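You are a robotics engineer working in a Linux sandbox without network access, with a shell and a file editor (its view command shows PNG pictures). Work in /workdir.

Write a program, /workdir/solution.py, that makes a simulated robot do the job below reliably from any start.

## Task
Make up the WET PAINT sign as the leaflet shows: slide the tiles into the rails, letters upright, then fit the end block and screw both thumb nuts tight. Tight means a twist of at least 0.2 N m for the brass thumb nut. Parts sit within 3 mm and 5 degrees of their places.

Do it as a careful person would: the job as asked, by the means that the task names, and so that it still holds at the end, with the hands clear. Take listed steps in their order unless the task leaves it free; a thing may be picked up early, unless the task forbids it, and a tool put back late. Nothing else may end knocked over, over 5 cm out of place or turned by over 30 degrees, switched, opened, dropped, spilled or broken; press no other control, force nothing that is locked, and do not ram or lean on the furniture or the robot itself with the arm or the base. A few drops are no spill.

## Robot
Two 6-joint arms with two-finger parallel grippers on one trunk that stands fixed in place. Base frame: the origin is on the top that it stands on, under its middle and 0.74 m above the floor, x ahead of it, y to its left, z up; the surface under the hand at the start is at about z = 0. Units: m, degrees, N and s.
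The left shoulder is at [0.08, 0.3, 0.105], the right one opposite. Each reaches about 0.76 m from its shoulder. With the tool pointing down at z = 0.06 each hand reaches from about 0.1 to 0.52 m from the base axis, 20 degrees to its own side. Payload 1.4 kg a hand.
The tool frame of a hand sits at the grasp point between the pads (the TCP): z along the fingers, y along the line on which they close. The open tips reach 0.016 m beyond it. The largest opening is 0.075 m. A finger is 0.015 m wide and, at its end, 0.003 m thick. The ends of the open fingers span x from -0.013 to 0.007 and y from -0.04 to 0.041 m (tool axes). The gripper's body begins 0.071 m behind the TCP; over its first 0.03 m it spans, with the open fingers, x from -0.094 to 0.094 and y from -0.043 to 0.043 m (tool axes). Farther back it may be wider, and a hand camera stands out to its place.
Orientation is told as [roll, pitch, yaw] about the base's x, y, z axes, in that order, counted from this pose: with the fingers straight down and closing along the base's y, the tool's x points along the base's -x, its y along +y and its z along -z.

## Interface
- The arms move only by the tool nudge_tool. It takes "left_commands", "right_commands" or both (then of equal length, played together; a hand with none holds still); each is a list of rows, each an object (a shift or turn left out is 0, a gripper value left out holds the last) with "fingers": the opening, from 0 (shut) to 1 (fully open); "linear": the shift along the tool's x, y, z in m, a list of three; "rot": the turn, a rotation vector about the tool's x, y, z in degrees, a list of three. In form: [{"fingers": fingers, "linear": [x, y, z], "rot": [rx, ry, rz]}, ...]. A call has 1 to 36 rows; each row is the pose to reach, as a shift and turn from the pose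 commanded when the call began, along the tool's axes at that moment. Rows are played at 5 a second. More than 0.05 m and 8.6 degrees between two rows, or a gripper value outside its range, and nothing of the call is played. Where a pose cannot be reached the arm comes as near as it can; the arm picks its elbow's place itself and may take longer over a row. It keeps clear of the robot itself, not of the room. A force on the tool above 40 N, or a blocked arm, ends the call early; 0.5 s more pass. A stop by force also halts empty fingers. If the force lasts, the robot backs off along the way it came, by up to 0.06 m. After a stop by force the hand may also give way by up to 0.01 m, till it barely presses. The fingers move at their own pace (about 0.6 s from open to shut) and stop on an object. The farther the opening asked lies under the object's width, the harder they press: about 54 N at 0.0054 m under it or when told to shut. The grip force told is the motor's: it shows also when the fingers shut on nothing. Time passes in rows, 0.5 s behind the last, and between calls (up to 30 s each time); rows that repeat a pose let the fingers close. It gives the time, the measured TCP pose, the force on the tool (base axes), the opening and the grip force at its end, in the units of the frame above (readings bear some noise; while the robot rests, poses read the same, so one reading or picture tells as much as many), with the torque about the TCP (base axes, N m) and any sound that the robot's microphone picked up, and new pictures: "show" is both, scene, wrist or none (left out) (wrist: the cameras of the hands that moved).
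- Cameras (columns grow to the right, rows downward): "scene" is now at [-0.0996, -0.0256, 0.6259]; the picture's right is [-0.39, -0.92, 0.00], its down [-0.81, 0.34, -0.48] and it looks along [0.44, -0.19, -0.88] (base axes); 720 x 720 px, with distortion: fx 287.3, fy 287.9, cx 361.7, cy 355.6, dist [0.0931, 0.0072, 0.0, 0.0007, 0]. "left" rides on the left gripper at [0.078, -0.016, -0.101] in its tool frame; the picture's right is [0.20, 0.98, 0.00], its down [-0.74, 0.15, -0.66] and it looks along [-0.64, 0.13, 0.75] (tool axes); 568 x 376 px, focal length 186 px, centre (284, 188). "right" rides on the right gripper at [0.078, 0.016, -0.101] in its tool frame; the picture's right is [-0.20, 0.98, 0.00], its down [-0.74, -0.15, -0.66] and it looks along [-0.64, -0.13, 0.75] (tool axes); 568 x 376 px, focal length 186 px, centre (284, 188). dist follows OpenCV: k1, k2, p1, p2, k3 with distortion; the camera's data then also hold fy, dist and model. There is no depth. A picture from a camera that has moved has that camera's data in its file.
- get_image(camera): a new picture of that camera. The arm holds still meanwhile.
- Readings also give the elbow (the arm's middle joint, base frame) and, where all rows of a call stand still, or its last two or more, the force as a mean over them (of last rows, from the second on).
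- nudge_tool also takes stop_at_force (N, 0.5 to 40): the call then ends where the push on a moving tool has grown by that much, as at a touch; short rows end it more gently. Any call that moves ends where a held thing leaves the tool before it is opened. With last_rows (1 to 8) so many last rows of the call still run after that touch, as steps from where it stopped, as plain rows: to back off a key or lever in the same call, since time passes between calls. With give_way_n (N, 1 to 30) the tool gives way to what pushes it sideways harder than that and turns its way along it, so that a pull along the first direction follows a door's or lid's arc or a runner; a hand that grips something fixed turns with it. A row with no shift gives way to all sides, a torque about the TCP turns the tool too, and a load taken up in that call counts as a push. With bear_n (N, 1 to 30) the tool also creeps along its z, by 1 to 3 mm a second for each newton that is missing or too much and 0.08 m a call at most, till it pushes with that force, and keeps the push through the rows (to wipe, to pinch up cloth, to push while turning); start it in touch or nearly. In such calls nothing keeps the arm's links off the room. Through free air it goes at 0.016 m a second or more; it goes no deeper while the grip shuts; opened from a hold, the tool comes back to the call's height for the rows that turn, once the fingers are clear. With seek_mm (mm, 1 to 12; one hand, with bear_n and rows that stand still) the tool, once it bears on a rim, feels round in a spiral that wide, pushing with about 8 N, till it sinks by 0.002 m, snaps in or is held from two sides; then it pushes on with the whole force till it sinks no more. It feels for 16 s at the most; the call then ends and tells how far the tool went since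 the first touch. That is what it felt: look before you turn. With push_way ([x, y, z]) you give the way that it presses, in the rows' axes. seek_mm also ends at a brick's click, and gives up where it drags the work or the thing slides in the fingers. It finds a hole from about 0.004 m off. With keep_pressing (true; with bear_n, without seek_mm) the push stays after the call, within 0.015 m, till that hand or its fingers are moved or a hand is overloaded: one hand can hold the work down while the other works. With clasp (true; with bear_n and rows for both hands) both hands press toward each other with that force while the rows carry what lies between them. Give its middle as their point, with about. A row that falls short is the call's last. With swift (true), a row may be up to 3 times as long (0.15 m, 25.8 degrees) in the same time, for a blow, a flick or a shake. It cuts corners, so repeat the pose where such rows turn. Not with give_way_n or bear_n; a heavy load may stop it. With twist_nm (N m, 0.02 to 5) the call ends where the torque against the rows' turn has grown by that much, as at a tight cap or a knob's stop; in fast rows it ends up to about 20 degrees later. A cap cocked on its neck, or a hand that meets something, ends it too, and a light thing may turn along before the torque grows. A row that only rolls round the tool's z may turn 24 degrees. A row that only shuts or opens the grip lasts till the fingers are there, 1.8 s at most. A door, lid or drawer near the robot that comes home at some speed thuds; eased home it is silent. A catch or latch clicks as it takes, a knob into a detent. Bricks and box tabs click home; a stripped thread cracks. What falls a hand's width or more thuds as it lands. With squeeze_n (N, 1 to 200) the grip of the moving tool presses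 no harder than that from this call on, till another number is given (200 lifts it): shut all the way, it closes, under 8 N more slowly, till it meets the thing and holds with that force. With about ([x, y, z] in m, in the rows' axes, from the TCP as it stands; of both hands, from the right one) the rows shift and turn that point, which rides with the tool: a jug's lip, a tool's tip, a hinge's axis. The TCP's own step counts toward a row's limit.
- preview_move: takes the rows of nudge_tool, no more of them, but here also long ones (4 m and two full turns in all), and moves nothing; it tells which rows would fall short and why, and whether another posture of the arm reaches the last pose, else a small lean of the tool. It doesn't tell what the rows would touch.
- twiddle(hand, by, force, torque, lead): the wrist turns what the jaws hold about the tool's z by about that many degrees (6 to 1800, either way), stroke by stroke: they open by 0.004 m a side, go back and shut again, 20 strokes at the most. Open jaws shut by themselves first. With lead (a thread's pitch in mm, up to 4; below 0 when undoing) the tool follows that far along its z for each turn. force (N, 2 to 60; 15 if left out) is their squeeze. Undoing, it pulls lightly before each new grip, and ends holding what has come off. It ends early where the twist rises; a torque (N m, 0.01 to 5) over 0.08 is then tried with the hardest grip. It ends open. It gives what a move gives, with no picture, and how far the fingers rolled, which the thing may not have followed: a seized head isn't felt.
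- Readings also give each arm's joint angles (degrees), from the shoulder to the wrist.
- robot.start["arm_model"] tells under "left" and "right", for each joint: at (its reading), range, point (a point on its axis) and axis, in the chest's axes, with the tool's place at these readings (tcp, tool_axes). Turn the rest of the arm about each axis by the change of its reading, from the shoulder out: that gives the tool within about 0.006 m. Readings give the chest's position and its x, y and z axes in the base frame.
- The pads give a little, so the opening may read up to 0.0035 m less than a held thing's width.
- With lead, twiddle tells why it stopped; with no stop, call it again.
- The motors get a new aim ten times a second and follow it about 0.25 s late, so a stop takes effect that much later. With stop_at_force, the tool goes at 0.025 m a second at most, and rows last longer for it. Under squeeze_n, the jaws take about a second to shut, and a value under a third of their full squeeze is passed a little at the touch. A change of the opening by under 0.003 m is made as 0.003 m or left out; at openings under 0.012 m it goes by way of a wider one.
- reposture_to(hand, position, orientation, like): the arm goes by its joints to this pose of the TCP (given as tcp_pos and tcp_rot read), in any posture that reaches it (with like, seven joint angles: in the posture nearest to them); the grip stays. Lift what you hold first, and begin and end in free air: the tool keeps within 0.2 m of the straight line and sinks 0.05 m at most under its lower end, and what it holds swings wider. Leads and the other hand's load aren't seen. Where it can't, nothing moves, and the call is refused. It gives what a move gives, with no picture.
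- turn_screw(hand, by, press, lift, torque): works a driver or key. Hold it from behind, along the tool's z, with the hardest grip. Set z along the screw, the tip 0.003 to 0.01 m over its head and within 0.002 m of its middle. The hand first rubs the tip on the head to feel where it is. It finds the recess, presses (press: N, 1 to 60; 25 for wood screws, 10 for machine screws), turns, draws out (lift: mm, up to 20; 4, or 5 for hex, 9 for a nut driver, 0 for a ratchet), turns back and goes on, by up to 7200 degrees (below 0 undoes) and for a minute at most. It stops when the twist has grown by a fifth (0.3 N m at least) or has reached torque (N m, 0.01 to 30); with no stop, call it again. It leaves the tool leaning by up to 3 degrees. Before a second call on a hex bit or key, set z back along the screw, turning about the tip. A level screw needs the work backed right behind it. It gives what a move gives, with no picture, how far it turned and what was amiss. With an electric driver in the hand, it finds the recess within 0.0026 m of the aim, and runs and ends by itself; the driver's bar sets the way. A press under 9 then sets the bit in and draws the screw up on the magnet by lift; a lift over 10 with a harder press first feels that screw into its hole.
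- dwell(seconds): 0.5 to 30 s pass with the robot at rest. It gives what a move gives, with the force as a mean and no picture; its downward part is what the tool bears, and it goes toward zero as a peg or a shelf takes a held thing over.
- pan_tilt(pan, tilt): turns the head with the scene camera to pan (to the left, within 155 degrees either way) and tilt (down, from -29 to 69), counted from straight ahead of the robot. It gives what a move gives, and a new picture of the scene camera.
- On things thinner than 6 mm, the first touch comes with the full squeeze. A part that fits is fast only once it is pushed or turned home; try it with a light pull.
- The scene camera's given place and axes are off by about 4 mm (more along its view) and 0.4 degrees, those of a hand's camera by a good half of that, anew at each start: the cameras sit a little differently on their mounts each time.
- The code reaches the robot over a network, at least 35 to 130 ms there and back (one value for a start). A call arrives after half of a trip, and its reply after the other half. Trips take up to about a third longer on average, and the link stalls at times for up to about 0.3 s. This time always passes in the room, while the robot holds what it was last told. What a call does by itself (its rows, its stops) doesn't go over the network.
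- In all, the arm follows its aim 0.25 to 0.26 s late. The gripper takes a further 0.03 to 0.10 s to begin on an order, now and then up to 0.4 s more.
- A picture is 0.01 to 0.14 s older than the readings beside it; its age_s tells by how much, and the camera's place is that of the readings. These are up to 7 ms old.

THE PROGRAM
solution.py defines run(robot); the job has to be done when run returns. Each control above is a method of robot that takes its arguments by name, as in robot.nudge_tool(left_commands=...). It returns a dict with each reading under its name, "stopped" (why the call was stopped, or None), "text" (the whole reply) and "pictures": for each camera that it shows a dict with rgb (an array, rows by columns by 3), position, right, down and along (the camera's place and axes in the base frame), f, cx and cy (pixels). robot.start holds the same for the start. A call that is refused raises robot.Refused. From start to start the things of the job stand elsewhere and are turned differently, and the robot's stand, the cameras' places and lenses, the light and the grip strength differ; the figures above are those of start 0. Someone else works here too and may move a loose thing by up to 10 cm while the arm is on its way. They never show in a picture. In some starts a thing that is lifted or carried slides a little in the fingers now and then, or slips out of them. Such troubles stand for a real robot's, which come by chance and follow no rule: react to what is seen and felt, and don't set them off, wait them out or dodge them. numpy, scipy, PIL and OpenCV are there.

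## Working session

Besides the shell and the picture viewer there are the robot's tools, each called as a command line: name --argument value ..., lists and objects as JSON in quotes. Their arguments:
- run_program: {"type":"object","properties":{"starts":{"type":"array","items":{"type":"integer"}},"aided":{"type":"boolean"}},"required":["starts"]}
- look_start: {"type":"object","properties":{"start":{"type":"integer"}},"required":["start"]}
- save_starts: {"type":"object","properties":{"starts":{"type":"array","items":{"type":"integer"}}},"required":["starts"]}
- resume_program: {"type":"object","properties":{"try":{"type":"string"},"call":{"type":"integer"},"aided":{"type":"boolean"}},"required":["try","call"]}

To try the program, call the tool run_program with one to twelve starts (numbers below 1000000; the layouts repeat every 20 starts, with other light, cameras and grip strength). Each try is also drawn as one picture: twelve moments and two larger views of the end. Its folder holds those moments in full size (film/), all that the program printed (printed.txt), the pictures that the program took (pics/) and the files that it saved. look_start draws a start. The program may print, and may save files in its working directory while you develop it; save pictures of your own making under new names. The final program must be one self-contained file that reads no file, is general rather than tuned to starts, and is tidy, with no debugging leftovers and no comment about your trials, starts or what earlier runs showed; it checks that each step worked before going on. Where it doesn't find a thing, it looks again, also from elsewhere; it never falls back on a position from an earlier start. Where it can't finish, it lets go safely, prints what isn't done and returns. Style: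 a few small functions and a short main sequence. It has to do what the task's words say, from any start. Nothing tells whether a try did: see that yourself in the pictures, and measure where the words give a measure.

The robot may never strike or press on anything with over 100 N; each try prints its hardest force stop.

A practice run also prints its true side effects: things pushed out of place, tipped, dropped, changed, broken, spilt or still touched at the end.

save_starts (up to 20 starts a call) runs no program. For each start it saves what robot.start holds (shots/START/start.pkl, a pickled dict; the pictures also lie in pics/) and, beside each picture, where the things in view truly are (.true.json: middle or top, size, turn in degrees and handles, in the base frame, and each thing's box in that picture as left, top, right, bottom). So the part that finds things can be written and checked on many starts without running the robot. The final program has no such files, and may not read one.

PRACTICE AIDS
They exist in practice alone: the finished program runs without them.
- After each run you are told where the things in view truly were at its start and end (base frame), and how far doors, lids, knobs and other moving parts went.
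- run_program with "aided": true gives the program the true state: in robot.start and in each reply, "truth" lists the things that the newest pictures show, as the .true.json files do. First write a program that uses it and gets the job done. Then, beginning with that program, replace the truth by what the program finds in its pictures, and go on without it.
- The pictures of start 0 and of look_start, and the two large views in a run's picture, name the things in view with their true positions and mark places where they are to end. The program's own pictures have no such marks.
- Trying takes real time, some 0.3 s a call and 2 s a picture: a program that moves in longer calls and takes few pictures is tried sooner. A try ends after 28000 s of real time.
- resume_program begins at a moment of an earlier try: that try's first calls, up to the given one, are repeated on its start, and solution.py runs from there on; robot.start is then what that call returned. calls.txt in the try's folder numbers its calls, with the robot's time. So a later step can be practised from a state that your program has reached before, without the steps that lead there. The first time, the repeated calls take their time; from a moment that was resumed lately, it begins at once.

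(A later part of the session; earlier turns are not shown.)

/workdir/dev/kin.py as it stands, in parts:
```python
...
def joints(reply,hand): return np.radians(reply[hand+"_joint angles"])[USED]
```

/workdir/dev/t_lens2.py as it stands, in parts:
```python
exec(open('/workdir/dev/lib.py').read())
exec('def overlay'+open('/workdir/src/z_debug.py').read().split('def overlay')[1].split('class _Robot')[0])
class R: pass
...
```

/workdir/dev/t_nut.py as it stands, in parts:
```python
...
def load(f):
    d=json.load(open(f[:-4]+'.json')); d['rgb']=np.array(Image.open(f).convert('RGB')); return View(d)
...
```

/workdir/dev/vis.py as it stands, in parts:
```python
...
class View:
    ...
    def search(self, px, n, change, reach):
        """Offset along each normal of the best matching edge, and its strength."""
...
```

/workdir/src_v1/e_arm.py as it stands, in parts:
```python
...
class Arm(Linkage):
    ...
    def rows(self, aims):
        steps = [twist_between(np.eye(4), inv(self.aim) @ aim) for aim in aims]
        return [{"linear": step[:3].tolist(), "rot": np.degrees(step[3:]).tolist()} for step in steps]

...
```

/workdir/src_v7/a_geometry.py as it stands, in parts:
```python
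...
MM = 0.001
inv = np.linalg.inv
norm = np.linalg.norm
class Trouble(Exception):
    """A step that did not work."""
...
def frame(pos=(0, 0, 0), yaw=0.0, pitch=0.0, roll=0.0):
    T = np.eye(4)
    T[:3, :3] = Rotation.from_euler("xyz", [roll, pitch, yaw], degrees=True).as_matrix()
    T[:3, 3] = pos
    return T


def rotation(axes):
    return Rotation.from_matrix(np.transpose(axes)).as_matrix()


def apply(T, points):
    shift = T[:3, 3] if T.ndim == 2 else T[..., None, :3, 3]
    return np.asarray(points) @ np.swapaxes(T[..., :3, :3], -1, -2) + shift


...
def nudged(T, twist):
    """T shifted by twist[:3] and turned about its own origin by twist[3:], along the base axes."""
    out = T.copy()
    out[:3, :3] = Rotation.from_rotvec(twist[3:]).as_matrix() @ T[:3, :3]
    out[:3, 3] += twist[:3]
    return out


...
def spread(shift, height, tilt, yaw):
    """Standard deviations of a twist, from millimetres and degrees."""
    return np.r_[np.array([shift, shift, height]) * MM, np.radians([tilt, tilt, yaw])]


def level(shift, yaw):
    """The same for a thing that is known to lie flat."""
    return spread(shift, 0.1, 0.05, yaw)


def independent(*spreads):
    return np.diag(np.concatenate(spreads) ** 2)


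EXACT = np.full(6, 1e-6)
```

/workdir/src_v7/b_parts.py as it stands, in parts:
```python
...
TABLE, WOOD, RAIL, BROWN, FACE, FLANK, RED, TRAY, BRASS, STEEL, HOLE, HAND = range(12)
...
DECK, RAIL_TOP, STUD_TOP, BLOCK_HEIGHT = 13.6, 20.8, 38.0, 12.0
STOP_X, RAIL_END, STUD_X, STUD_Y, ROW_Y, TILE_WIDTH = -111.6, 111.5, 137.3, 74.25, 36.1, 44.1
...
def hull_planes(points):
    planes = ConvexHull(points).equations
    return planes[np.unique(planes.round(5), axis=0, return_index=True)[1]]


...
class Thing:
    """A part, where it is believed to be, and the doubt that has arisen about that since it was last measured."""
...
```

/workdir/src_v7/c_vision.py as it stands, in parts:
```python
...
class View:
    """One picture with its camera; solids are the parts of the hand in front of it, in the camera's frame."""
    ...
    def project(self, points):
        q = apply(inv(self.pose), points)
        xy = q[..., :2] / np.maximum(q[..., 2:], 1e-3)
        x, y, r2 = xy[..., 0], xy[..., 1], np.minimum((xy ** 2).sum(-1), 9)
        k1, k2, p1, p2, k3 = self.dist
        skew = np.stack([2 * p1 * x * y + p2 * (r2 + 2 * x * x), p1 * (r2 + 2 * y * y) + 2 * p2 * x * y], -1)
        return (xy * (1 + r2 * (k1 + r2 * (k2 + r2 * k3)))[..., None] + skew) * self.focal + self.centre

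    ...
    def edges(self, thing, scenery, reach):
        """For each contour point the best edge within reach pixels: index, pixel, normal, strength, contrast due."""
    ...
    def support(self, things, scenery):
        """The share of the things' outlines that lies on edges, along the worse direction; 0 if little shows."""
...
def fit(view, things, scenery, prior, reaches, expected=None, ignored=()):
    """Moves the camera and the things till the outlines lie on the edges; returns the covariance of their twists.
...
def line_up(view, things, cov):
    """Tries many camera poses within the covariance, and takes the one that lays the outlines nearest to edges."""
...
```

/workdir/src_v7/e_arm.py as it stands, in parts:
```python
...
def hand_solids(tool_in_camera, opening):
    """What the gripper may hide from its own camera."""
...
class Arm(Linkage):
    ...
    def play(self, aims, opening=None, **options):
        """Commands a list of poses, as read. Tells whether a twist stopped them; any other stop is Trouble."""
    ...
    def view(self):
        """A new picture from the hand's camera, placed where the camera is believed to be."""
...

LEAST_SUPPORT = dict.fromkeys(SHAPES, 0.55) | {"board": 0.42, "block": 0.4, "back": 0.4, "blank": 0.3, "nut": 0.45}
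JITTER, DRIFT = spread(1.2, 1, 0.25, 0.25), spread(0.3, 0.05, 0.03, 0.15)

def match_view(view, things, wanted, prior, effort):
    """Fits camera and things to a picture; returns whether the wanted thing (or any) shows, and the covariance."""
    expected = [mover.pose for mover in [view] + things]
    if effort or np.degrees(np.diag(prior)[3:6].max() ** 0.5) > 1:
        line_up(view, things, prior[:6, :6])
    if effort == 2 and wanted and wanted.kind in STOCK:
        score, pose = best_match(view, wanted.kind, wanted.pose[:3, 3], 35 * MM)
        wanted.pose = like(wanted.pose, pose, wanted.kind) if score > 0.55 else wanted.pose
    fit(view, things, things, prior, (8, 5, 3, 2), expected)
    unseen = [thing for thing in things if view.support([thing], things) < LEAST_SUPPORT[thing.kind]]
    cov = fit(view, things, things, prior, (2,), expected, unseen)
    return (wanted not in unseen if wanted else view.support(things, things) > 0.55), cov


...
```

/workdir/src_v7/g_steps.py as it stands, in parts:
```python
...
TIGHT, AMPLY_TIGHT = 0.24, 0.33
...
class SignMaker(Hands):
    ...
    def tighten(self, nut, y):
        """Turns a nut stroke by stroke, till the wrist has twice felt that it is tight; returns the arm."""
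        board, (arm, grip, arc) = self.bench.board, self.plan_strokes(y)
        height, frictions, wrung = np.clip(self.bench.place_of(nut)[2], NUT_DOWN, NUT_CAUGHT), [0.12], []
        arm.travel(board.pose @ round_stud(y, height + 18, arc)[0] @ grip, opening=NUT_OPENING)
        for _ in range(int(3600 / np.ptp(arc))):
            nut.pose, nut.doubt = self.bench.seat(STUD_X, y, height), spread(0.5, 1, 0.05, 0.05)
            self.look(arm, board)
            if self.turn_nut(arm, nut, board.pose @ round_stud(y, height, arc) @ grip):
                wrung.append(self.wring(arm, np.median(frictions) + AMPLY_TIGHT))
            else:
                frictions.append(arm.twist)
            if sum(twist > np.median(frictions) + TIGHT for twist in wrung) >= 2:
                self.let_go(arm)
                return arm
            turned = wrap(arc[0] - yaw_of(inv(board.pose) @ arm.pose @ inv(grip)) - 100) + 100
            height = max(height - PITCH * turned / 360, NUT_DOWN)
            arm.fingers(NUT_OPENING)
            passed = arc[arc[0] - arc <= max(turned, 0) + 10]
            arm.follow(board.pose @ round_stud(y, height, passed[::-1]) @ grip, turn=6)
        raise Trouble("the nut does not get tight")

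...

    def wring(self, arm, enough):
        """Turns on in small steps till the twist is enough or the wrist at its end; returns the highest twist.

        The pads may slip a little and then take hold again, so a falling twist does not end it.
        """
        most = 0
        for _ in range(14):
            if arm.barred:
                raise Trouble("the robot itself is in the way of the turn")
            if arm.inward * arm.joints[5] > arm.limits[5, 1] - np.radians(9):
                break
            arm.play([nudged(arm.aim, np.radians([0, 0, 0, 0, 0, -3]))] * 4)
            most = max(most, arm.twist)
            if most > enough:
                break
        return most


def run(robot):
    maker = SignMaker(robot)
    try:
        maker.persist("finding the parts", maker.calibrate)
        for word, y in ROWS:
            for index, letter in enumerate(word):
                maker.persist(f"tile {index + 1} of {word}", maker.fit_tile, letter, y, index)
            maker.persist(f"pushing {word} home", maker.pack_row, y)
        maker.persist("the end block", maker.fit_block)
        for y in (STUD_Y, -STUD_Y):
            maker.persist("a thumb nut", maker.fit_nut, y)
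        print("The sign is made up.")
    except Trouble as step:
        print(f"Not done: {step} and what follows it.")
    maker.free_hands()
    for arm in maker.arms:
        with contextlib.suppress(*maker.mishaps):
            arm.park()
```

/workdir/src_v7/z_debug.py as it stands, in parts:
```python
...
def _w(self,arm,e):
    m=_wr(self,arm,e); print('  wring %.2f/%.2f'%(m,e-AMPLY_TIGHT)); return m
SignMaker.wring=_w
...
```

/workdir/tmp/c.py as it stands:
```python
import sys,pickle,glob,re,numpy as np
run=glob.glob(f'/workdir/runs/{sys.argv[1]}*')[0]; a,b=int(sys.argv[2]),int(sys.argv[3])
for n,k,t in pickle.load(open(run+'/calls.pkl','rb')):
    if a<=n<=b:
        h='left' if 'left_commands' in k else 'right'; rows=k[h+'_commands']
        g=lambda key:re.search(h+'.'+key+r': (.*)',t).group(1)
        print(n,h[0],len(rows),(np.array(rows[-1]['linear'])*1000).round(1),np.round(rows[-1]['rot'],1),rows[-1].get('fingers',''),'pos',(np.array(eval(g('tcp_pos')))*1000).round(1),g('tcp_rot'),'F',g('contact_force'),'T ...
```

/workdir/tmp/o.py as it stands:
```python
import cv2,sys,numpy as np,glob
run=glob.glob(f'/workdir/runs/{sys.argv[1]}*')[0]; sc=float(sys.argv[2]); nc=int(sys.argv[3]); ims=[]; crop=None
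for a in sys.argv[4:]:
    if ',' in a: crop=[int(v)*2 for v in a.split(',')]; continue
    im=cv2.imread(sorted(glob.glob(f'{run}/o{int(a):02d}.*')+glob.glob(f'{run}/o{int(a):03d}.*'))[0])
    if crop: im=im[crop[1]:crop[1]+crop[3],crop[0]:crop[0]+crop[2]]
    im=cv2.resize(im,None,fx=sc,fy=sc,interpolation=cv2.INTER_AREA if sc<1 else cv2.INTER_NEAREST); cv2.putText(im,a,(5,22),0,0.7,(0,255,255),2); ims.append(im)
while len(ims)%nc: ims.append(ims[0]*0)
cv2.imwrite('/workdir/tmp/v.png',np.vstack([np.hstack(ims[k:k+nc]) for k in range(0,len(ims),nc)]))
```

```bash
cd /workdir && python3 tmp/c.py 041_start301 618 706 | cut -c1-190
```

```text
618 r 4 [0. 0. 0.] [-0.  0.  3.]  pos [ 185.2 -120.6   47.4] [-0.4, 0.5, -20.4] F [1.5, 0.0, 0.8] T [0.25, -0.08, 0.28] 0.0257
619 r 4 [0. 0. 0.] [-0.  0.  3.]  pos [ 184.7 -120.6   47.4] [-0.4, 0.5, -23.5] F [1.0, 0.7, 1.4] T [0.15, -0.09, 0.26] 0.0257
620 r 4 [ 0.  0. -0.] [-0.  0.  3.]  pos [ 184.7 -120.6   47.4] [-0.6, 0.7, -27.1] F [1.1, 1.9, 1.5] T [-0.13, -0.03, 0.24] 0.0257
621 r 4 [ 0. -0. -0.] [-0.  0.  3.]  pos [ 184.4 -120.6   47.2] [-0.6, 0.8, -30.5] F [0.3, 1.0, 1.1] T [-0.17, -0.03, 0.15] 0.0255
622 r 4 [ 0. -0.  0.] [-0.  0.  3.]  pos [ 184.3 -120.6   47.3] [-0.7, 0.8, -33.6] F [0.7, 1.1, 0.1] T [-0.06, -0.04, 0.13] 0.0253
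623 r 4 [0. 0. 0.] [-0.  0.  3.]  pos [ 184.1 -120.5   47.3] [-0.7, 0.8, -35.9] F [0.4, 0.9, 0.8] T [-0.07, -0.1, 0.21] 0.025
624 r 4 [0. 0. 0.] [-0.  0.  3.]  pos [ 184.1 -120.6   47.1] [-0.5, 0.7, -38.2] F [0.6, 0.5, 0.1] T [0.13, -0.18, 0.32] 0.0253
625 r 4 [ 0. -0.  0.] [-0.  0.  3.]  pos [ 184.1 -120.6   47.1] [-0.7, 0.6, -40.6] F [1.6, 0.5, 0.8] T [0.12, -0.05, 0.34] 0.0253
626 r 4 [ 0.  0. -0.] [-0.  0.  3.]  pos [ 184.1 -120.7   47. ] [-0.8, 0.5, -43.5] F [2.0, 0.6, 1.6] T [0.04, -0.07, 0.42] 0.0253
627 r 4 [ 0. -0.  0.] [-0.  0.  3.]  pos [ 184.  -120.8   47. ] [-0.5, 0.6, -46.4] F [1.1, 1.1, -0.1] T [-0.11, -0.22, 0.4] 0.0255
628 r 1 [0. 0. 0.] [ 0. -0. -0.] 0.56 pos [ 185.7 -120.4   46.8] [-0.5, 0.7, -49.1] F [0.6, 0.4, 0.6] T [-0.02, -0.03, 0.11] 0.0425
629 r 36 [ 3.6 -6.8  1.4] [-1.000e-01  2.400e+00 -1.878e+02]  pos [ 179.1 -120.8   46. ] [1.7, -1.1, 137.3] F [0.7, 1.8, -0.3] T [0.03, 0.0, -0.03] 0.0425
630 r 1 [-0.2  0.2  0.1] [ 0.   0.  -5.5]  pos [ 178.5 -119.9   45.9] [1.5, -1.3, 142.8] F [1.2, 1.2, 0.4] T [0.0, 0.0, 0.0] 0.0425
632 r 1 [-0.1 -0.3 -0.1] [0.  0.1 0. ]  pos [ 178.4 -120.1   45.9] [1.5, -1.3, 142.8] F [0.4, 0.6, -0.7] T [0.04, -0.01, -0.02] 0.0425
633 r 1 [0. 0. 0.] [-0.  0.  0.] 0.0 pos [ 177.4 -121.7   45.7] [1.9, -1.3, 142.9] F [-0.2, -0.8, 0.6] T [0.25, -0.05, -0.01] 0.0255
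634 r 36 [ 2.7 -3.5 -1.7] [ -1.3  -1.2 198. ]  pos [ 177.3 -121.3   45.8] [2.1, -1.1, 137.6] F [-0.3, 2.2, -0.1] T [-0.1, -0.02, -0.08] 0.025
635 r 4 [-0. -0.  0.] [ 0.1 -0.1  3. ]  pos [ 177.6 -121.4   45.8] [2.0, -1.1, 137.1] F [-0.5, 0.3, -0.3] T [0.09, -0.04, 0.25] 0.025
636 r 4 [-0.  0.  0.] [ 0.1 -0.1  3. ]  pos [ 177.3 -121.    45.7] [1.9, -1.1, 135.2] F [-0.3, 0.4, 1.1] T [-0.22, 0.19, 0.34] 0.025
637 r 4 [-0.  0.  0.] [ 0.1 -0.1  3. ]  pos [ 177.2 -120.6   45.8] [1.9, -1.0, 132.7] F [-0.4, -0.4, -0.5] T [-0.28, 0.25, 0.38] 0.0253
638 r 4 [-0.  0.  0.] [ 0.1 -0.1  3. ]  pos [ 177.  -119.9   45.9] [1.9, -1.0, 129.8] F [0.0, -0.9, -1.2] T [-0.3, 0.22, 0.36] 0.0253
639 r 4 [0. 0. 0.] [ 0.1 -0.1  3. ]  pos [ 177.  -119.5   45.7] [1.9, -1.5, 126.4] F [-0.4, -1.0, -0.1] T [-0.11, 0.1, 0.38] 0.0253
640 r 4 [-0. -0.  0.] [ 0.1 -0.1  3. ]  pos [ 176.8 -118.2   46. ] [1.6, -1.5, 121.6] F [-0.9, -0.3, -0.7] T [-0.21, 0.14, 0.06] 0.025
641 r 4 [0. 0. 0.] [ 0.1 -0.1  3. ]  pos [ 176.7 -117.1   46. ] [1.6, -2.0, 118.2] F [-0.9, -0.7, -0.3] T [-0.01, -0.09, 0.15] 0.0245
642 r 4 [ 0.  0. -0.] [ 0.1 -0.1  3. ]  pos [ 176.8 -116.3   46.1] [1.6, -2.4, 115.8] F [-1.4, 0.6, -0.1] T [-0.04, -0.05, 0.14] 0.0243
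643 r 4 [-0.  0.  0.] [ 0.1 -0.1  3. ]  pos [ 176.7 -115.5   46.2] [1.7, -2.3, 113.2] F [-0.8, 1.3, 1.1] T [-0.17, 0.09, 0.19] 0.024
644 r 4 [0. 0. 0.] [ 0.1 -0.1  3. ]  pos [ 176.8 -114.9   46.3] [2.0, -2.7, 110.4] F [0.1, 0.9, -0.1] T [-0.18, 0.05, 0.29] 0.024
645 r 4 [ 0. -0. -0.] [ 0.1 -0.1  3. ]  pos [ 174.  -103.1   45.2] [1.8, -6.0, 106.9] F [-0.4, 0.5, -0.9] T [0.04, 0.04, -0.01] 0.0
646 r 1 [0. 0. 0.] [ 0.  0. -0.] 0.10666666666666667 pos [ 174.8 -104.1   45.2] [1.5, -5.5, 106.7] F [0.1, 0.7, 0.7] T [0.1, 0.01, 0.01] 0.008
647 r 3 [ -1.4   0.1 -25. ] [0.3 0.5 0.2]  pos [ 174.5 -107.2   67.8] [1.8, -4.6, 106.4] F [1.1, -1.7, -2.4] T [0.05, 0.01, 0.04] 0.008
649 r 36 [ 353.9  162.2 -123.6] [  7.1  -4.  182.2]  pos [ 127.5 -497.8  163.3] [0.9, 1.1, -75.5] F [1.7, 0.5, -0.1] T [-0.01, 0.03, 0.06] 0.008
650 r 7 [ -41.8 -119.3   -2.9] [ 0.1 -2.5 26.7]  pos [  22.2 -567.   164. ] [0.9, -0.9, -102.3] F [1.1, -0.1, 1.3] T [0.07, 0.04, -0.09] 0.008
651 r 1 [0. 0. 0.] [0. 0. 0.] 1.0 pos [  22.7 -569.1  163.4] [0.8, -1.2, -102.4] F [-1.0, -3.0, 2.2] T [0.06, -0.01, 0.01] 0.075
654 r 1 [0. 0. 0.] [0. 0. 0.] 0.56 pos [  22.8 -569.   163.4] [0.8, -1.1, -102.4] F [0.6, 1.0, 0.3] T [0.01, -0.01, 0.01] 0.042
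656 r 36 [380.4 174.9  40.7] [  -1.8    4.3 -176.7] 0.56 pos [ 274.5 -236.3  119.5] [2.1, 0.0, 74.2] F [-0.5, -0.7, 1.5] T [-0.04, 0.09, 0.02] 0.042
657 r 20 [-79.1 118.3  57.2] [ -0.7   1.1 -98.9] 0.56 pos [ 181.6 -127.8   65.3] [1.0, -1.9, 173.2] F [1.4, 1.5, 0.0] T [-0.03, 0.03, 0.02] 0.042
659 r 2 [-2.2 -2.9 19.4] [ 0.1 -0.2 -0.1]  pos [ 179.4 -124.6   48.4] [0.6, -1.8, 173.4] F [3.7, 2.0, 2.9] T [-0.07, 0.05, 0.08] 0.042
660 r 1 [-0.8 -0.2  2.2] [-0.1 -0.2  0.1]  pos [ 178.9 -124.3   46.3] [0.7, -1.8, 173.4] F [1.0, -1.1, 0.1] T [-0.04, 0.0, 0.05] 0.042
661 r 1 [0. 0. 0.] [-0. -0.  0.] 0.0 pos [ 178.5 -125.    45.7] [0.7, -2.0, 173.3] F [-1.7, -1.5, 0.6] T [0.02, -0.05, 0.0] 0.0255
662 r 36 [ 4.5 -3.6 -4.5] [ -0.5  -1.6 197.9]  pos [ 178.5 -124.6   45.9] [1.0, -2.2, 165.8] F [1.1, 1.8, 0.4] T [-0.11, 0.07, -0.11] 0.025
663 r 4 [0. 0. 0.] [ 0.1 -0.1  3. ]  pos [ 178.4 -124.7   45.9] [1.0, -2.3, 165.2] F [0.4, -0.7, -0.7] T [0.12, 0.03, 0.28] 0.025
664 r 4 [ 0.  0. -0.] [ 0.1 -0.1  3. ]  pos [ 178.1 -124.5   45.9] [1.1, -2.3, 163.1] F [-0.1, -1.2, -1.8] T [-0.07, 0.07, 0.35] 0.025
665 r 4 [0. 0. 0.] [ 0.1 -0.1  3. ]  pos [ 178.1 -124.5   45.9] [1.1, -2.3, 160.8] F [1.1, 0.4, -0.8] T [-0.36, 0.16, 0.45] 0.0253
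666 r 4 [-0.  0.  0.] [ 0.1 -0.1  3. ]  pos [ 177.6 -124.2   46. ] [1.2, -2.3, 158.1] F [0.5, 0.9, 0.7] T [-0.36, 0.18, 0.4] 0.0255
667 r 4 [ 0. -0.  0.] [ 0.1 -0.1  3. ]  pos [ 176.8 -123.4   46. ] [1.2, -2.4, 154.3] F [0.4, -0.1, -0.4] T [-0.32, 0.24, 0.39] 0.0255
668 r 4 [0. 0. 0.] [ 0.1 -0.1  3. ]  pos [ 176.5 -123.1   45.9] [0.9, -2.5, 151.4] F [0.3, 0.2, -0.8] T [-0.06, 0.04, 0.39] 0.0255
669 r 4 [0. 0. 0.] [ 0.1 -0.1  3. ]  pos [ 175.8 -122.2   45.9] [0.7, -2.7, 147.1] F [-0.4, 0.3, -0.6] T [-0.37, 0.09, 0.11] 0.0253
670 r 4 [ 0. -0.  0.] [ 0.1 -0.1  3. ]  pos [ 175.6 -121.4   46.1] [0.7, -2.7, 144.0] F [-1.8, 2.1, 0.5] T [-0.29, 0.08, 0.15] 0.025
671 r 4 [-0.  0.  0.] [ 0.1 -0.1  3. ]  pos [ 175.5 -120.6   45.9] [0.7, -3.3, 141.6] F [-1.5, 2.2, 1.7] T [-0.33, 0.1, 0.18] 0.0248
672 r 4 [0. 0. 0.] [ 0.1 -0.1  3. ]  pos [ 174.9 -120.1   46.1] [0.6, -3.3, 139.0] F [-0.7, 1.1, 0.4] T [-0.45, 0.25, 0.27] 0.0248
673 r 4 [-0. -0. -0.] [ 0.1 -0.1  3. ]  pos [ 174.8 -119.6   46.1] [0.5, -3.3, 136.6] F [-2.5, 1.2, 1.1] T [-0.07, 0.0, 0.39] 0.0248
674 r 4 [0. 0. 0.] [ 0.1 -0.1  3. ]  pos [ 168.1 -108.7   45.2] [0.5, -6.8, 132.8] F [-1.0, 0.1, -0.6] T [0.0, 0.08, 0.0] 0.0
675 r 1 [0. 0. 0.] [0. 0. 0.] 0.10666666666666667 pos [ 170.  -109.7   45.4] [0.2, -6.0, 132.6] F [0.2, -0.5, 0.1] T [0.01, 0.01, 0.0] 0.008
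676 r 3 [ -0.8  -0.7 -25.3] [0.3 0.8 0.2]  pos [ 169.9 -111.7   68.7] [0.6, -5.4, 132.3] F [0.1, -1.3, -2.3] T [0.09, 0.06, 0.06] 0.008
678 r 36 [ 261.8  201.6 -119.7] [  7.8  -2.3 181.3]  pos [ 207.3 -445.8  162.4] [1.1, 1.3, -49.1] F [-1.8, 2.7, -2.3] T [-0.05, -0.05, 0.04] 0.008
679 r 12 [  30.1 -219.3   -4.7] [ 0.3 -3.  53.4]  pos [  22.7 -566.5  164.4] [0.9, -0.8, -102.2] F [0.1, 3.5, -2.4] T [0.04, -0.01, -0.02] 0.008
680 r 1 [ 0. -0.  0.] [ 0. -0. -0.] 1.0 pos [  21.8 -567.5  164.4] [0.9, -1.1, -102.3] F [0.6, -1.0, 0.5] T [0.02, 0.01, 0.03] 0.075
683 r 1 [ 0. -0.  0.] [ 0. -0. -0.] 0.56 pos [  22.3 -568.1  163.8] [0.9, -1.0, -102.2] F [0.5, 0.8, 0.7] T [0.02, -0.04, -0.03] 0.042
685 r 36 [404.4 154.1  46.7] [  -6.9    8.8 -174.8] 0.56 pos [ 259.9 -207.7  112.5] [4.9, -2.9, 72.0] F [1.0, -0.3, 2.6] T [-0.06, 0.06, -0.02] 0.042
686 r 15 [-52.4  98.2  58. ] [ -5.2  -1.3 -70.1] 0.56 pos [ 178.5 -124.1   66.4] [2.2, -9.6, 142.7] F [3.0, 1.2, 2.7] T [-0.06, 0.03, 0.05] 0.042
688 r 2 [ 4.4 -2.6 18.3] [-0.1  0.5  0.3]  pos [ 179.5 -123.2   48.4] [1.9, -9.0, 142.7] F [0.4, -0.5, 1.4] T [-0.02, 0.02, 0.0] 0.042
689 r 1 [ 0.5 -0.4  1.6] [-0.1 -0.1 -0. ]  pos [ 179.9 -123.3   45.4] [2.4, -9.3, 142.6] F [-0.6, -0.1, 0.7] T [-0.06, 0.0, -0.02] 0.042
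690 r 1 [-0.3 -0.1 -1. ] [ 0.3  0.2 -0.1]  pos [ 180.1 -123.3   45.6] [2.3, -9.1, 142.7] F [1.1, 1.1, -0.1] T [-0.01, -0.03, -0.01] 0.042
691 r 1 [0. 0. 0.] [ 0.  0. -0.] 0.0 pos [ 180.  -124.    45.7] [2.2, -9.0, 142.7] F [0.5, 1.3, 1.1] T [0.11, -0.12, -0.02] 0.0257
692 r 36 [-1.3 -2.6 -1.3] [ 26.6  -1.7 196.3]  pos [ 179.2 -122.7   45.8] [2.3, -9.0, 133.9] F [-0.6, -0.4, -0.3] T [0.15, -0.14, -0.05] 0.025
693 r 4 [ 0. -0.  0.] [ 0.5 -0.1  3. ]  pos [ 179.4 -122.8   45.8] [2.3, -9.0, 133.4] F [-1.2, 0.4, 0.4] T [0.0, -0.03, 0.2] 0.025
694 r 4 [-0.  0.  0.] [ 0.5 -0.1  3. ]  pos [ 179.2 -122.4   45.8] [2.2, -9.0, 131.5] F [0.5, 1.5, -0.2] T [-0.15, 0.23, 0.34] 0.025
695 r 4 [-0.  0.  0.] [ 0.5 -0.1  3. ]  pos [ 179.2 -122.2   45.8] [2.2, -9.1, 129.3] F [0.3, -0.2, 0.6] T [0.08, -0.12, 0.41] 0.025
696 r 4 [ 0.  0. -0.] [ 0.5 -0.1  3. ]  pos [ 179.  -121.7   45.8] [2.2, -9.0, 126.1] F [1.5, 0.2, -0.5] T [-0.15, 0.17, 0.43] 0.0253
697 r 4 [ 0. -0.  0.] [ 0.5 -0.1  3. ]  pos [ 178.9 -121.1   45.8] [2.2, -9.1, 123.1] F [-0.7, 1.5, -0.8] T [-0.25, 0.23, 0.4] 0.0253
698 r 4 [ 0.  0. -0.] [ 0.5 -0.1  3. ]  pos [ 178.8 -119.4   45.8] [2.0, -9.4, 117.6] F [-0.1, 0.7, 0.1] T [-0.14, 0.05, 0.03] 0.0248
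699 r 4 [0. 0. 0.] [ 0.5 -0.1  3. ]  pos [ 178.7 -118.8   45.7] [2.0, -9.7, 114.7] F [-0.7, 1.7, 0.0] T [-0.08, 0.05, 0.09] 0.0245
700 r 4 [0. 0. 0.] [ 0.5 -0.1  3. ]  pos [ 179.1 -118.    45.8] [1.9, -9.7, 112.2] F [0.3, 2.9, 0.3] T [-0.17, 0.16, 0.17] 0.0243
701 r 4 [ 0. -0.  0.] [ 0.5 -0.1  3. ]  pos [ 179.2 -117.3   45.9] [2.0, -9.9, 109.9] F [1.0, 2.5, 1.3] T [-0.15, 0.16, 0.27] 0.024
702 r 4 [ 0. -0. -0.] [ 0.5 -0.1  3. ]  pos [ 179.1 -116.7   46. ] [2.2, -10.4, 107.2] F [-0.2, 2.4, -0.5] T [-0.16, 0.01, 0.29] 0.024
703 r 4 [0. 0. 0.] [ 0.5 -0.1  3. ]  pos [ 175.9 -104.5   46.6] [2.6, -13.6, 103.4] F [-1.0, -0.7, -1.0] T [0.08, 0.02, 0.02] 0.0
704 r 1 [ 0. -0.  0.] [-0.  0. -0.] 0.10666666666666667 pos [ 176.6 -105.1   46.5] [2.4, -13.3, 103.3] F [0.9, -0.5, -0.5] T [0.06, 0.04, 0.03] 0.008
705 r 3 [ -5.1   0.4 -24.4] [0.2 0.3 0.1]  pos [ 176.4 -108.3   70. ] [2.5, -12.4, 103.1] F [3.5, 4.1, 1.4] T [-0.06, 0.09, 0.06] 0.008
```

```bash
cd /workdir && python3 tmp/o.py 041_start310 0.7 2 16 55 66 50 && grep -n "^ L\(7[0-9]\|8[0-9]\|9[0-9]\) " runs/041_start310/out.txt | grep ">board" | cut -c1-150
```

```text
114: L71 c394 r FAIL[-0. -0.  0.  0. -0.  0.] >board:0.14 W:0.01 E:0.02 T:0.06 P:0.15 held [ 1.   0.1  5.8 -0.1  0.4  0.1] 0.92
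118: L74 c411 l [ 2.7 -1.3 -0.   1.8 -1.2 -1.3] >board:0.85 I:0.02
121: L77 c420 r [-0.8 -9.2  2.5  0.6  2.2 -0.2] >board:0.96 A:0.04 N:0.47
129: L82 c447 r [ 1.9 -1.2 -2.7 -0.6  0.   0.1] >board:0.43 P:0.52 held [ 0.5  0.6  3.8  0.3 -0.8  0.2] 0.76
132: L83 c449 r FAIL[-0.3  0.4  0.8  0.2  0.   0. ] >board:0.07 W:0.01 T:0.05 P:0.12 held [-0.5 -0.9  0.3  0.1  0.   0.1] 0.76
145: L91 c509 l [ 0.5  0.9 -0.9 -0.   0.1 -0. ] >board:0.75 held [ 0.3  1.4  0.1  0.1 -0.3  0. ] 0.95
146: L92 c511 l [ 0.3  0.2  0.5 -0.  -0.1  0. ] >board:0.64 held [ 0.8  0.   0.1 -0.  -0.1  0.1] 0.93
152: L96 c535 l [ 0.6  0.  -0.4 -0.1  0.1 -0.1] >board:0.84 held [ 0.2  1.4 -1.3 -0.  -0.3  0.3] 0.92
153: L97 c537 l [ 0.1  0.5  0.2  0.1 -0.   0. ] >board:0.71 held [-0.1 -0.4  0.4  0.   0.5 -0.2] 0.92
156: L99 c548 l [-0.4  0.   0.2  0.1  0.1 -0.1] >board:0.86
```

View /workdir/tmp/v.png

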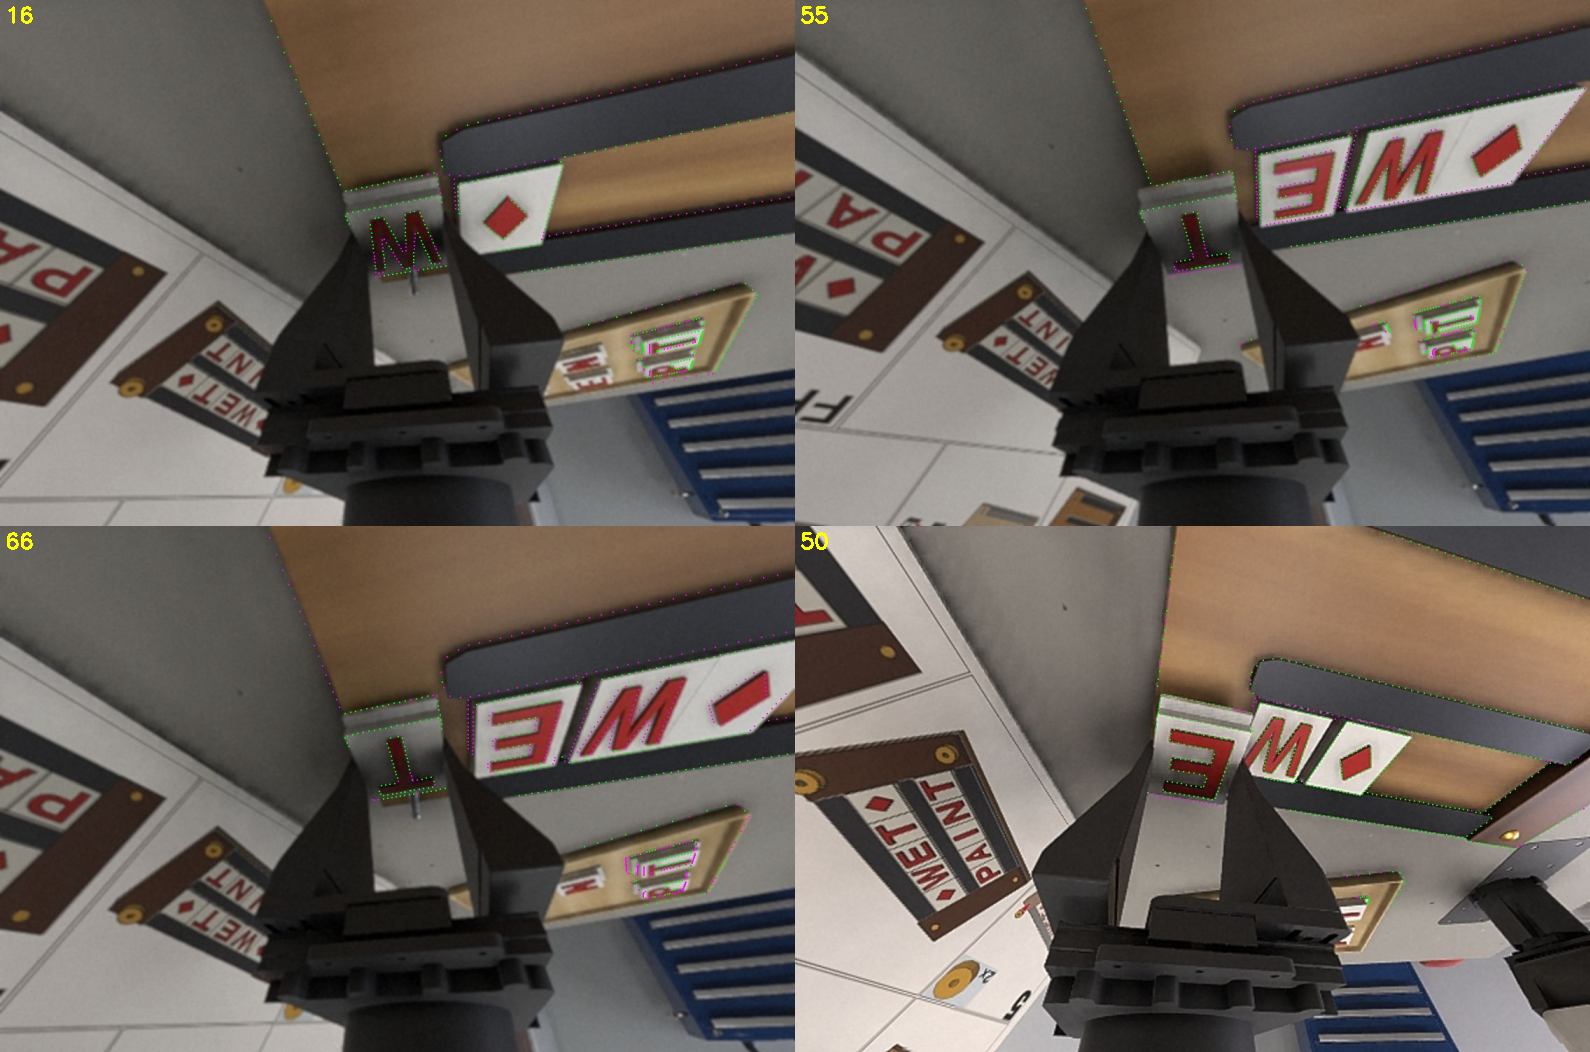

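```bash
cd /workdir && python3 tmp/o.py 041_start310 1.3 2 270,30,300,190 16 55 66 71
```

```text
(no output)
```

View /workdir/tmp/v.png

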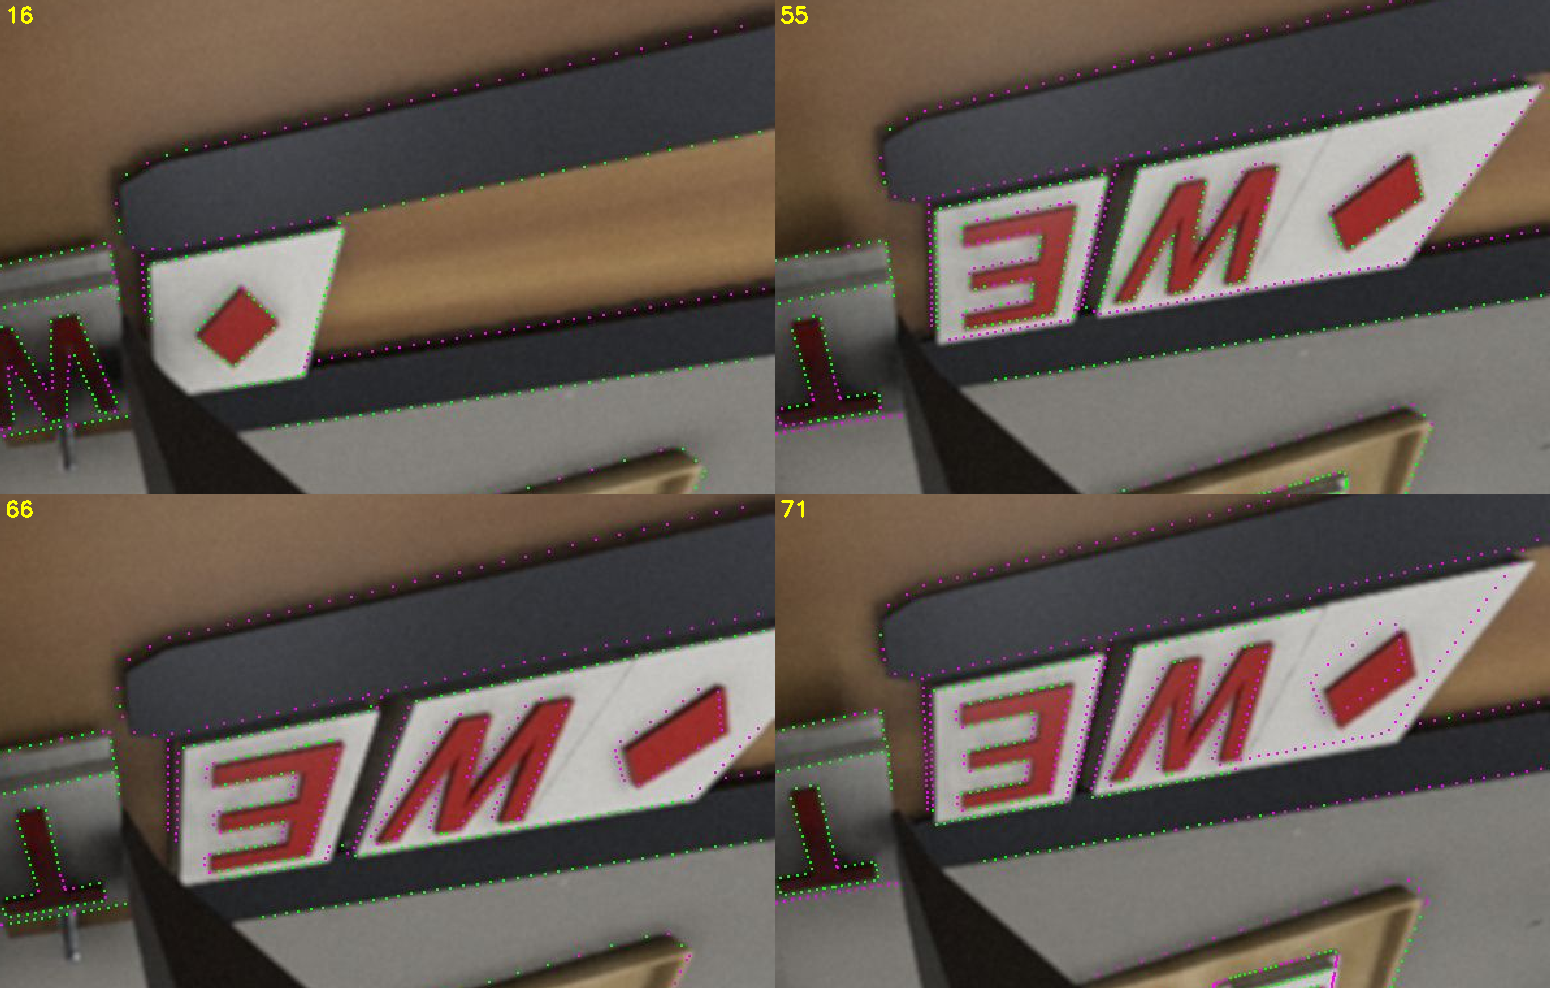

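```bash
cd /workdir && cat > tmp/hb.py <<'E'
import glob,re,numpy as np,collections
v=[];low=collections.defaultdict(list)
for f in sorted(glob.glob('runs/0[234]*/out.txt')):
    if int(f[5:8])<28: continue
    step=''
    for l in open(f):
        if l.startswith('=='): step=l[3:18]
        m=re.search(r'>board:([\d.]+)',l)
        if m and l.startswith(' L'):
            s=float(m.group(1)); v.append(s)
            if s<0.52 or 'FAIL' in l: low[f[5:17]].append('%s%.2f%s'%(step[:6],s,'F'*('FAIL' in l)))
print(len(v),np.histogram(v,np.arange(0,1.01,.1))[0])
for k,x in low.items(): print(k,' '.join(x[:14]))
E
python3 tmp/hb.py; cat > tmp/hw.py <<'E'
import glob,re,numpy as np,pickle
res=[]
for f in sorted(glob.glob('runs/0[34]*/calls.pkl')):
    if int(f[5:8])<33: continue
    seq=[];prev=None
    for n,k,t in pickle.load(open(f,'rb'))+[(0,{'left_commands':[]},'')]:
        h='left' if 'left_commands' in k else 'right'; rows=k[h+'_commands']
        g=lambda key:eval(re.search(h+'.'+key+r': (.*)',t).group(1))
        w=len(rows)==4 and rows[0]==rows[3] and abs(np.linalg.norm(rows[0]['rot'])-3)<.01
        if w: 
            if not seq: p0=np.array(prev)
            seq.append((np.linalg.norm(np.array(g('tcp_pos'))[:2]-p0[:2])*1000,g('wrist_torque')[2],np.degrees(np.arccos(abs(rows[0]['rot'][2])/3.00001))))
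        elif seq:
            s=np.array(seq); i=np.flatnonzero(s[:,1]>.33)
            res.append((f[5:17],s[0,2],s[i[0],0] if len(i) else -1,s[:,0].max(),s[:,1].max(),len(s))); seq=[]
        if t: prev=g('tcp_pos')
a=np.array([r[1:] for r in res]); print(len(a),'drift at 0.33:',np.percentile(a[a[:,1]>=0,1],[50,90,97,100]).round(1),'at end',np.percentile(a[:,2],[50,90,97]).round(1))
for r in res:
    if r[3]>2.3: print(r[0],np.round(r[1:],2))
E
python3 tmp/hw.py
```

```text
3525 [   1    2    4    3   13   56  328  603 1313 1202]
031_start102 a thum0.17F
034_start110 tile 20.44 tile 40.43
034_start119 a thum0.49
035_start120 tile 20.44 tile 20.51
037_start142 a thum0.23F a thum0.41F a thum0.55F
041_start310 tile 10.44 tile 20.48 tile 20.39F tile 20.49 tile 20.38F tile 20.49 tile 20.42F tile 20.40F tile 20.44 tile 40.26F tile 40.21F tile 40.34 tile 40.24F tile 40.14F
224 drift at 0.33: [0.5 1.4 2.2 3.3] at end [ 0.9  2.8 11.5]
033_start121 [ 2.51  0.71  2.45  0.44 14.  ]
033_start122 [ 0.92  3.19  3.52  0.62 13.  ]
033_start122 [1.   2.2  2.32 0.52 8.  ]
034_start106 [ 2.29  2.66  2.75  0.5  14.  ]
034_start110 [ 6.73  1.08  2.47  0.51 12.  ]
034_start110 [ 2.5   0.51  2.88  0.5  14.  ]
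034_start119 [ 7.89  0.41  4.4   0.54 13.  ]
034_start119 [1.78 2.19 2.72 0.51 8.  ]
034_start129 [ 4.53  0.36 16.89  0.46 10.  ]
034_start129 [ 4.5   0.42  4.83  0.44 14.  ]
034_start129 [ 4.51  0.2   5.61  0.47 14.  ]
034_start129 [ 5.01  0.57 11.36  0.38 11.  ]
034_start129 [ 4.66  0.32  5.71  0.42 14.  ]
034_start129 [ 4.67  0.22  6.81  0.43 14.  ]
034_start132 [ 1.11  0.22  2.66  0.51 10.  ]
035_start124 [1.05 0.32 3.85 0.37 6.  ]
035_start131 [ 4.27 -1.    2.48  0.27  7.  ]
035_start131 [4.03 2.21 2.41 0.44 9.  ]
036_start156 [2.01 0.78 3.66 0.38 8.  ]
039_start162 [ 1.32  3.33  3.85  0.5  12.  ]
039_start162 [1.   2.71 2.91 0.51 8.  ]
041_start301 [ 2.38  0.3  18.5   0.38 11.  ]
041_start301 [ 2.42  0.41 19.    0.45 12.  ]
041_start301 [ 9.29  0.3  18.5   0.43 11.  ]
041_start301 [ 1.98  0.   17.26  0.38 10.  ]
041_start301 [ 2.11  0.4  11.65  0.41 11.  ]
041_start301 [ 2.57  0.5   7.53  0.39 14.  ]
041_start301 [ 2.57  0.1  14.96  0.43 10.  ]
041_start301 [ 2.84 -1.    7.14  0.31 14.  ]
041_start301 [ 2.49  2.12  6.2   0.4  14.  ]
041_start312 [ 1.01  0.36  3.13  0.42 12.  ]
041_start319 [ 1.4   2.42  2.42  0.41 12.  ]
```

```bash
cd /workdir && ls runs/041_start310/pics | sed -n '1,12p'; ls runs/041_start310/pics | wc -l; cat dev/t_glare.py | head -40; ls dev
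```

```text
000_left.json
000_left.png
000_right.json
000_right.png
000_scene.json
000_scene.png
009_scene.json
009_scene.png
012_left.json
012_left.png
015_left.json
015_left.png
378
import sys,json,glob
from PIL import Image
exec(''.join(open('/workdir/src/'+f).read() for f in ('a_geometry.py','b_parts.py','c_vision.py','d_find.py','e_arm.py')))
np.set_printoptions(precision=1,suppress=True)
for f in sorted(glob.glob('/workdir/runs/037_start142/pics/*_right.png'))[-45:]:
    d=json.load(open(f[:-3]+'json')); d['rgb']=np.array(Image.open(f).convert('RGB'))
    if d['rgb'][160:168,278:288,:2].mean()<190: continue
    for heed in (0,1):
        v=View(d); ray=v.pose[:3,:3]@np.r_[(np.array([285,170])-v.centre)/v.focal,1]; top=v.pose[:3,3]+ray*186*13.15/19.8*MM
        nut=Thing('nut',frame(top-(0,0,13.8*MM))); p0=nut.pose
        if heed: v.heed_glare(nut)
        bg=Thing('block',frame(top-(0,0,35*MM)))
        fit(v,[nut],[nut,bg],independent(EXACT,2*spread(1,.125,.125,1)),(5,3,2,2))
        print(f[-13:],heed,v.colours[BRASS],'%.2f'%v.support([nut],[nut,bg]),twist_between(p0,nut.pose)[:3]*1000,v.project(apply(nut.pose,[(0,0,.0138)])))
D.pkl
D2.pkl
armfit.py
ba.py
d.txt
data.py
fric.py
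fric2.py
geom.py
kin.py
lib.py
rect.py
t1.py
t_back.py
t_cam.py
t_col.py
t_ekf.py
t_find.py
t_finger.py
t_glare.py
t_ik.py
t_leaf.py
t_lens.py
t_lens2.py
t_model.py
t_model2.py
t_nut.py
t_nut2.py
t_plan.py
t_rim.py
vis.py
```

```bash
cd /workdir && cat > dev/t_shade.py <<'E'
import sys,json,glob,os
from PIL import Image
exec(''.join(open('/workdir/src/'+f).read() for f in ('a_geometry.py','b_parts.py','c_vision.py','d_find.py','e_arm.py')))
np.set_printoptions(precision=1,suppress=True)
fs=sorted(glob.glob('/workdir/runs/041_start310/pics/*.png'),key=lambda f:int(os.path.basename(f).split('_')[0]))[3:]
def overlay(view,things,sc=2):
    im=cv2.resize(view.rgb[:,:,::-1].astype(np.uint8),None,fx=sc,fy=sc,interpolation=cv2.INTER_CUBIC)
    for t in things:
        idx,tg,n,st,_=view.edges(t,things,2); px=view.project(apply(t.pose,t.shape.points[idx])); off=((tg-px)*n).sum(1)
        for p,o,s in zip(px,off,st):
            x,y=((p+.5)*sc-.5).round().astype(int); im[y:y+2,x:x+2]=(0,255,0) if abs(o)<1.2 and s>.15 else (255,0,255)
    return im
ims=[]
for L,tiles in ((10,[]),(11,[]),(16,[('*',84.3)]),(55,[('E',77),('W',25.9),('*',-18.2)]),(66,[('E',77),('W',25.9),('*',-18.2)]),(83,[('E',77),('W',25.9),('*',-18.2)])):
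    f=fs[L-1]; d=json.load(open(f[:-3]+'json')); d['rgb']=np.array(Image.open(f).convert('RGB'))
    v=View(d); b=Thing('board',frame((.2615,.0275,0),-20.6))
    mount=np.eye(4); mount[:3,:3]=rotation([[-.2,.98,0],[-.74,-.15,-.66],[-.64,-.13,.75]]); mount[:3,3]=(.078,.016,-.101)
    v.solids=hand_solids(inv(mount),.044)+[(hull_planes(apply(inv(mount),np.array(list(itertools.product((-.031,.031),(-.024,.024),(.006,.021)))))),HAND,HAND)]
    ts=[b]+[Thing(k,b.pose@frame(np.array([x,ROW_Y,DECK])*MM)) for k,x in tiles]
    v.pose=nudged(v.pose,np.r_[0,-.008,0,0,np.radians(2.3),0])
    line_up(v,ts,independent(spread(6,4,1.5,1.5)))
    pr=independent(spread(6,4,1.5,1.5),EXACT,*[level(3,1)]*len(tiles))
    fit(v,ts,ts,pr,(8,5,3,2,2))
    print(L,os.path.basename(f),['%s %.2f'%(t.kind,v.support([t],ts)) for t in ts],'pooled %.2f'%v.support(ts,ts))
    ims.append(overlay(v,ts)[:520,450:])
cv2.imwrite('/workdir/tmp/v.png',np.vstack([np.hstack(ims[:3]),np.hstack(ims[3:])]))
E
python3 dev/t_shade.py
```

```text
10 057_right.png ['board 0.56'] pooled 0.56
11 059_right.png ['board 0.45'] pooled 0.45
16 088_right.png ['board 0.39', '* 0.88'] pooled 0.55
55 330_right.png ['board 0.27', 'E 0.83', 'W 0.88', '* 1.00'] pooled 0.74
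66 402_right.png ['board 0.27', 'E 0.80', 'W 0.98', '* 1.00'] pooled 0.77
83 493_right.png ['board 0.30', 'E 0.79', 'W 0.99', '* 1.00'] pooled 0.77
```

```bash
cd /workdir && python3 - <<'E'
p='src/g_steps.py'; s=open(p).read()
def rep(a,b,n=1):
    global s
    assert s.count(a)==n,(a,s.count(a)); s=s.replace(a,b)
i=s.index("    def wring("); j=s.index("def run(robot)")
s=s[:i]+'''    def wring(self, arm, friction):
        """Turns on in small steps and returns the highest twist.

        It ends at an ample twist, at a slip once the nut is tight, or before the pads roll off the nut.
        """
        most, start = 0, arm.pose
        for _ in range(14):
            if arm.barred:
                raise Trouble("the robot itself is in the way of the turn")
            if arm.inward * arm.joints[5] > arm.limits[5, 1] - np.radians(9):
                break
            arm.play([nudged(arm.aim, np.radians([0, 0, 0, 0, 0, -3]))] * 4)
            most = max(most, arm.twist)
            enough = TIGHT if arm.twist < most - 0.12 else AMPLY_TIGHT
            if most > friction + enough or norm(arm.pose[:2, 3] - start[:2, 3]) > 3.3 * MM:
                break
        return most


'''+s[j:]
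rep("self.wring(arm, np.median(frictions) + AMPLY_TIGHT)","self.wring(arm, np.median(frictions))")
open(p,'w').write(s)
p='src/z_debug.py'; s=open(p).read()
rep("(m,e-AMPLY_TIGHT)","(m,e)")
open(p,'w').write(s)
p='src/e_arm.py'; s=open(p).read()
rep('"board": 0.42','"board": 0.36')
rep('''def match_view(''','''def shows(view, thing, things):
    """Whether a thing's outline lies on the picture's edges. The parts on the board count for the edges they hide."""
    riders = [part for part in things if thing.kind == "board" and part.pose[2, 3] > 10 * MM]
    return any(view.support([thing] + more, things) > LEAST_SUPPORT[thing.kind] for more in ([], riders))


def match_view(''')
rep("if view.support([thing], things) < LEAST_SUPPORT[thing.kind]]","if not shows(view, thing, things)]")
open(p,'w').write(s)
E
./mk.sh z_debug.py; awk 'length>120' src/[a-g]_*.py; python3 dev/t_plan.py 3 | tail -2
```

```text
1637 solution.pyTraceback (most recent call last):
  File "/workdir/dev/t_plan.py", line 7, in <module>
    m=SignMaker(R); b=m.bench
  File "<string>", line 1093, in __init__
AttributeError: type object 'R' has no attribute 'Refused'
```

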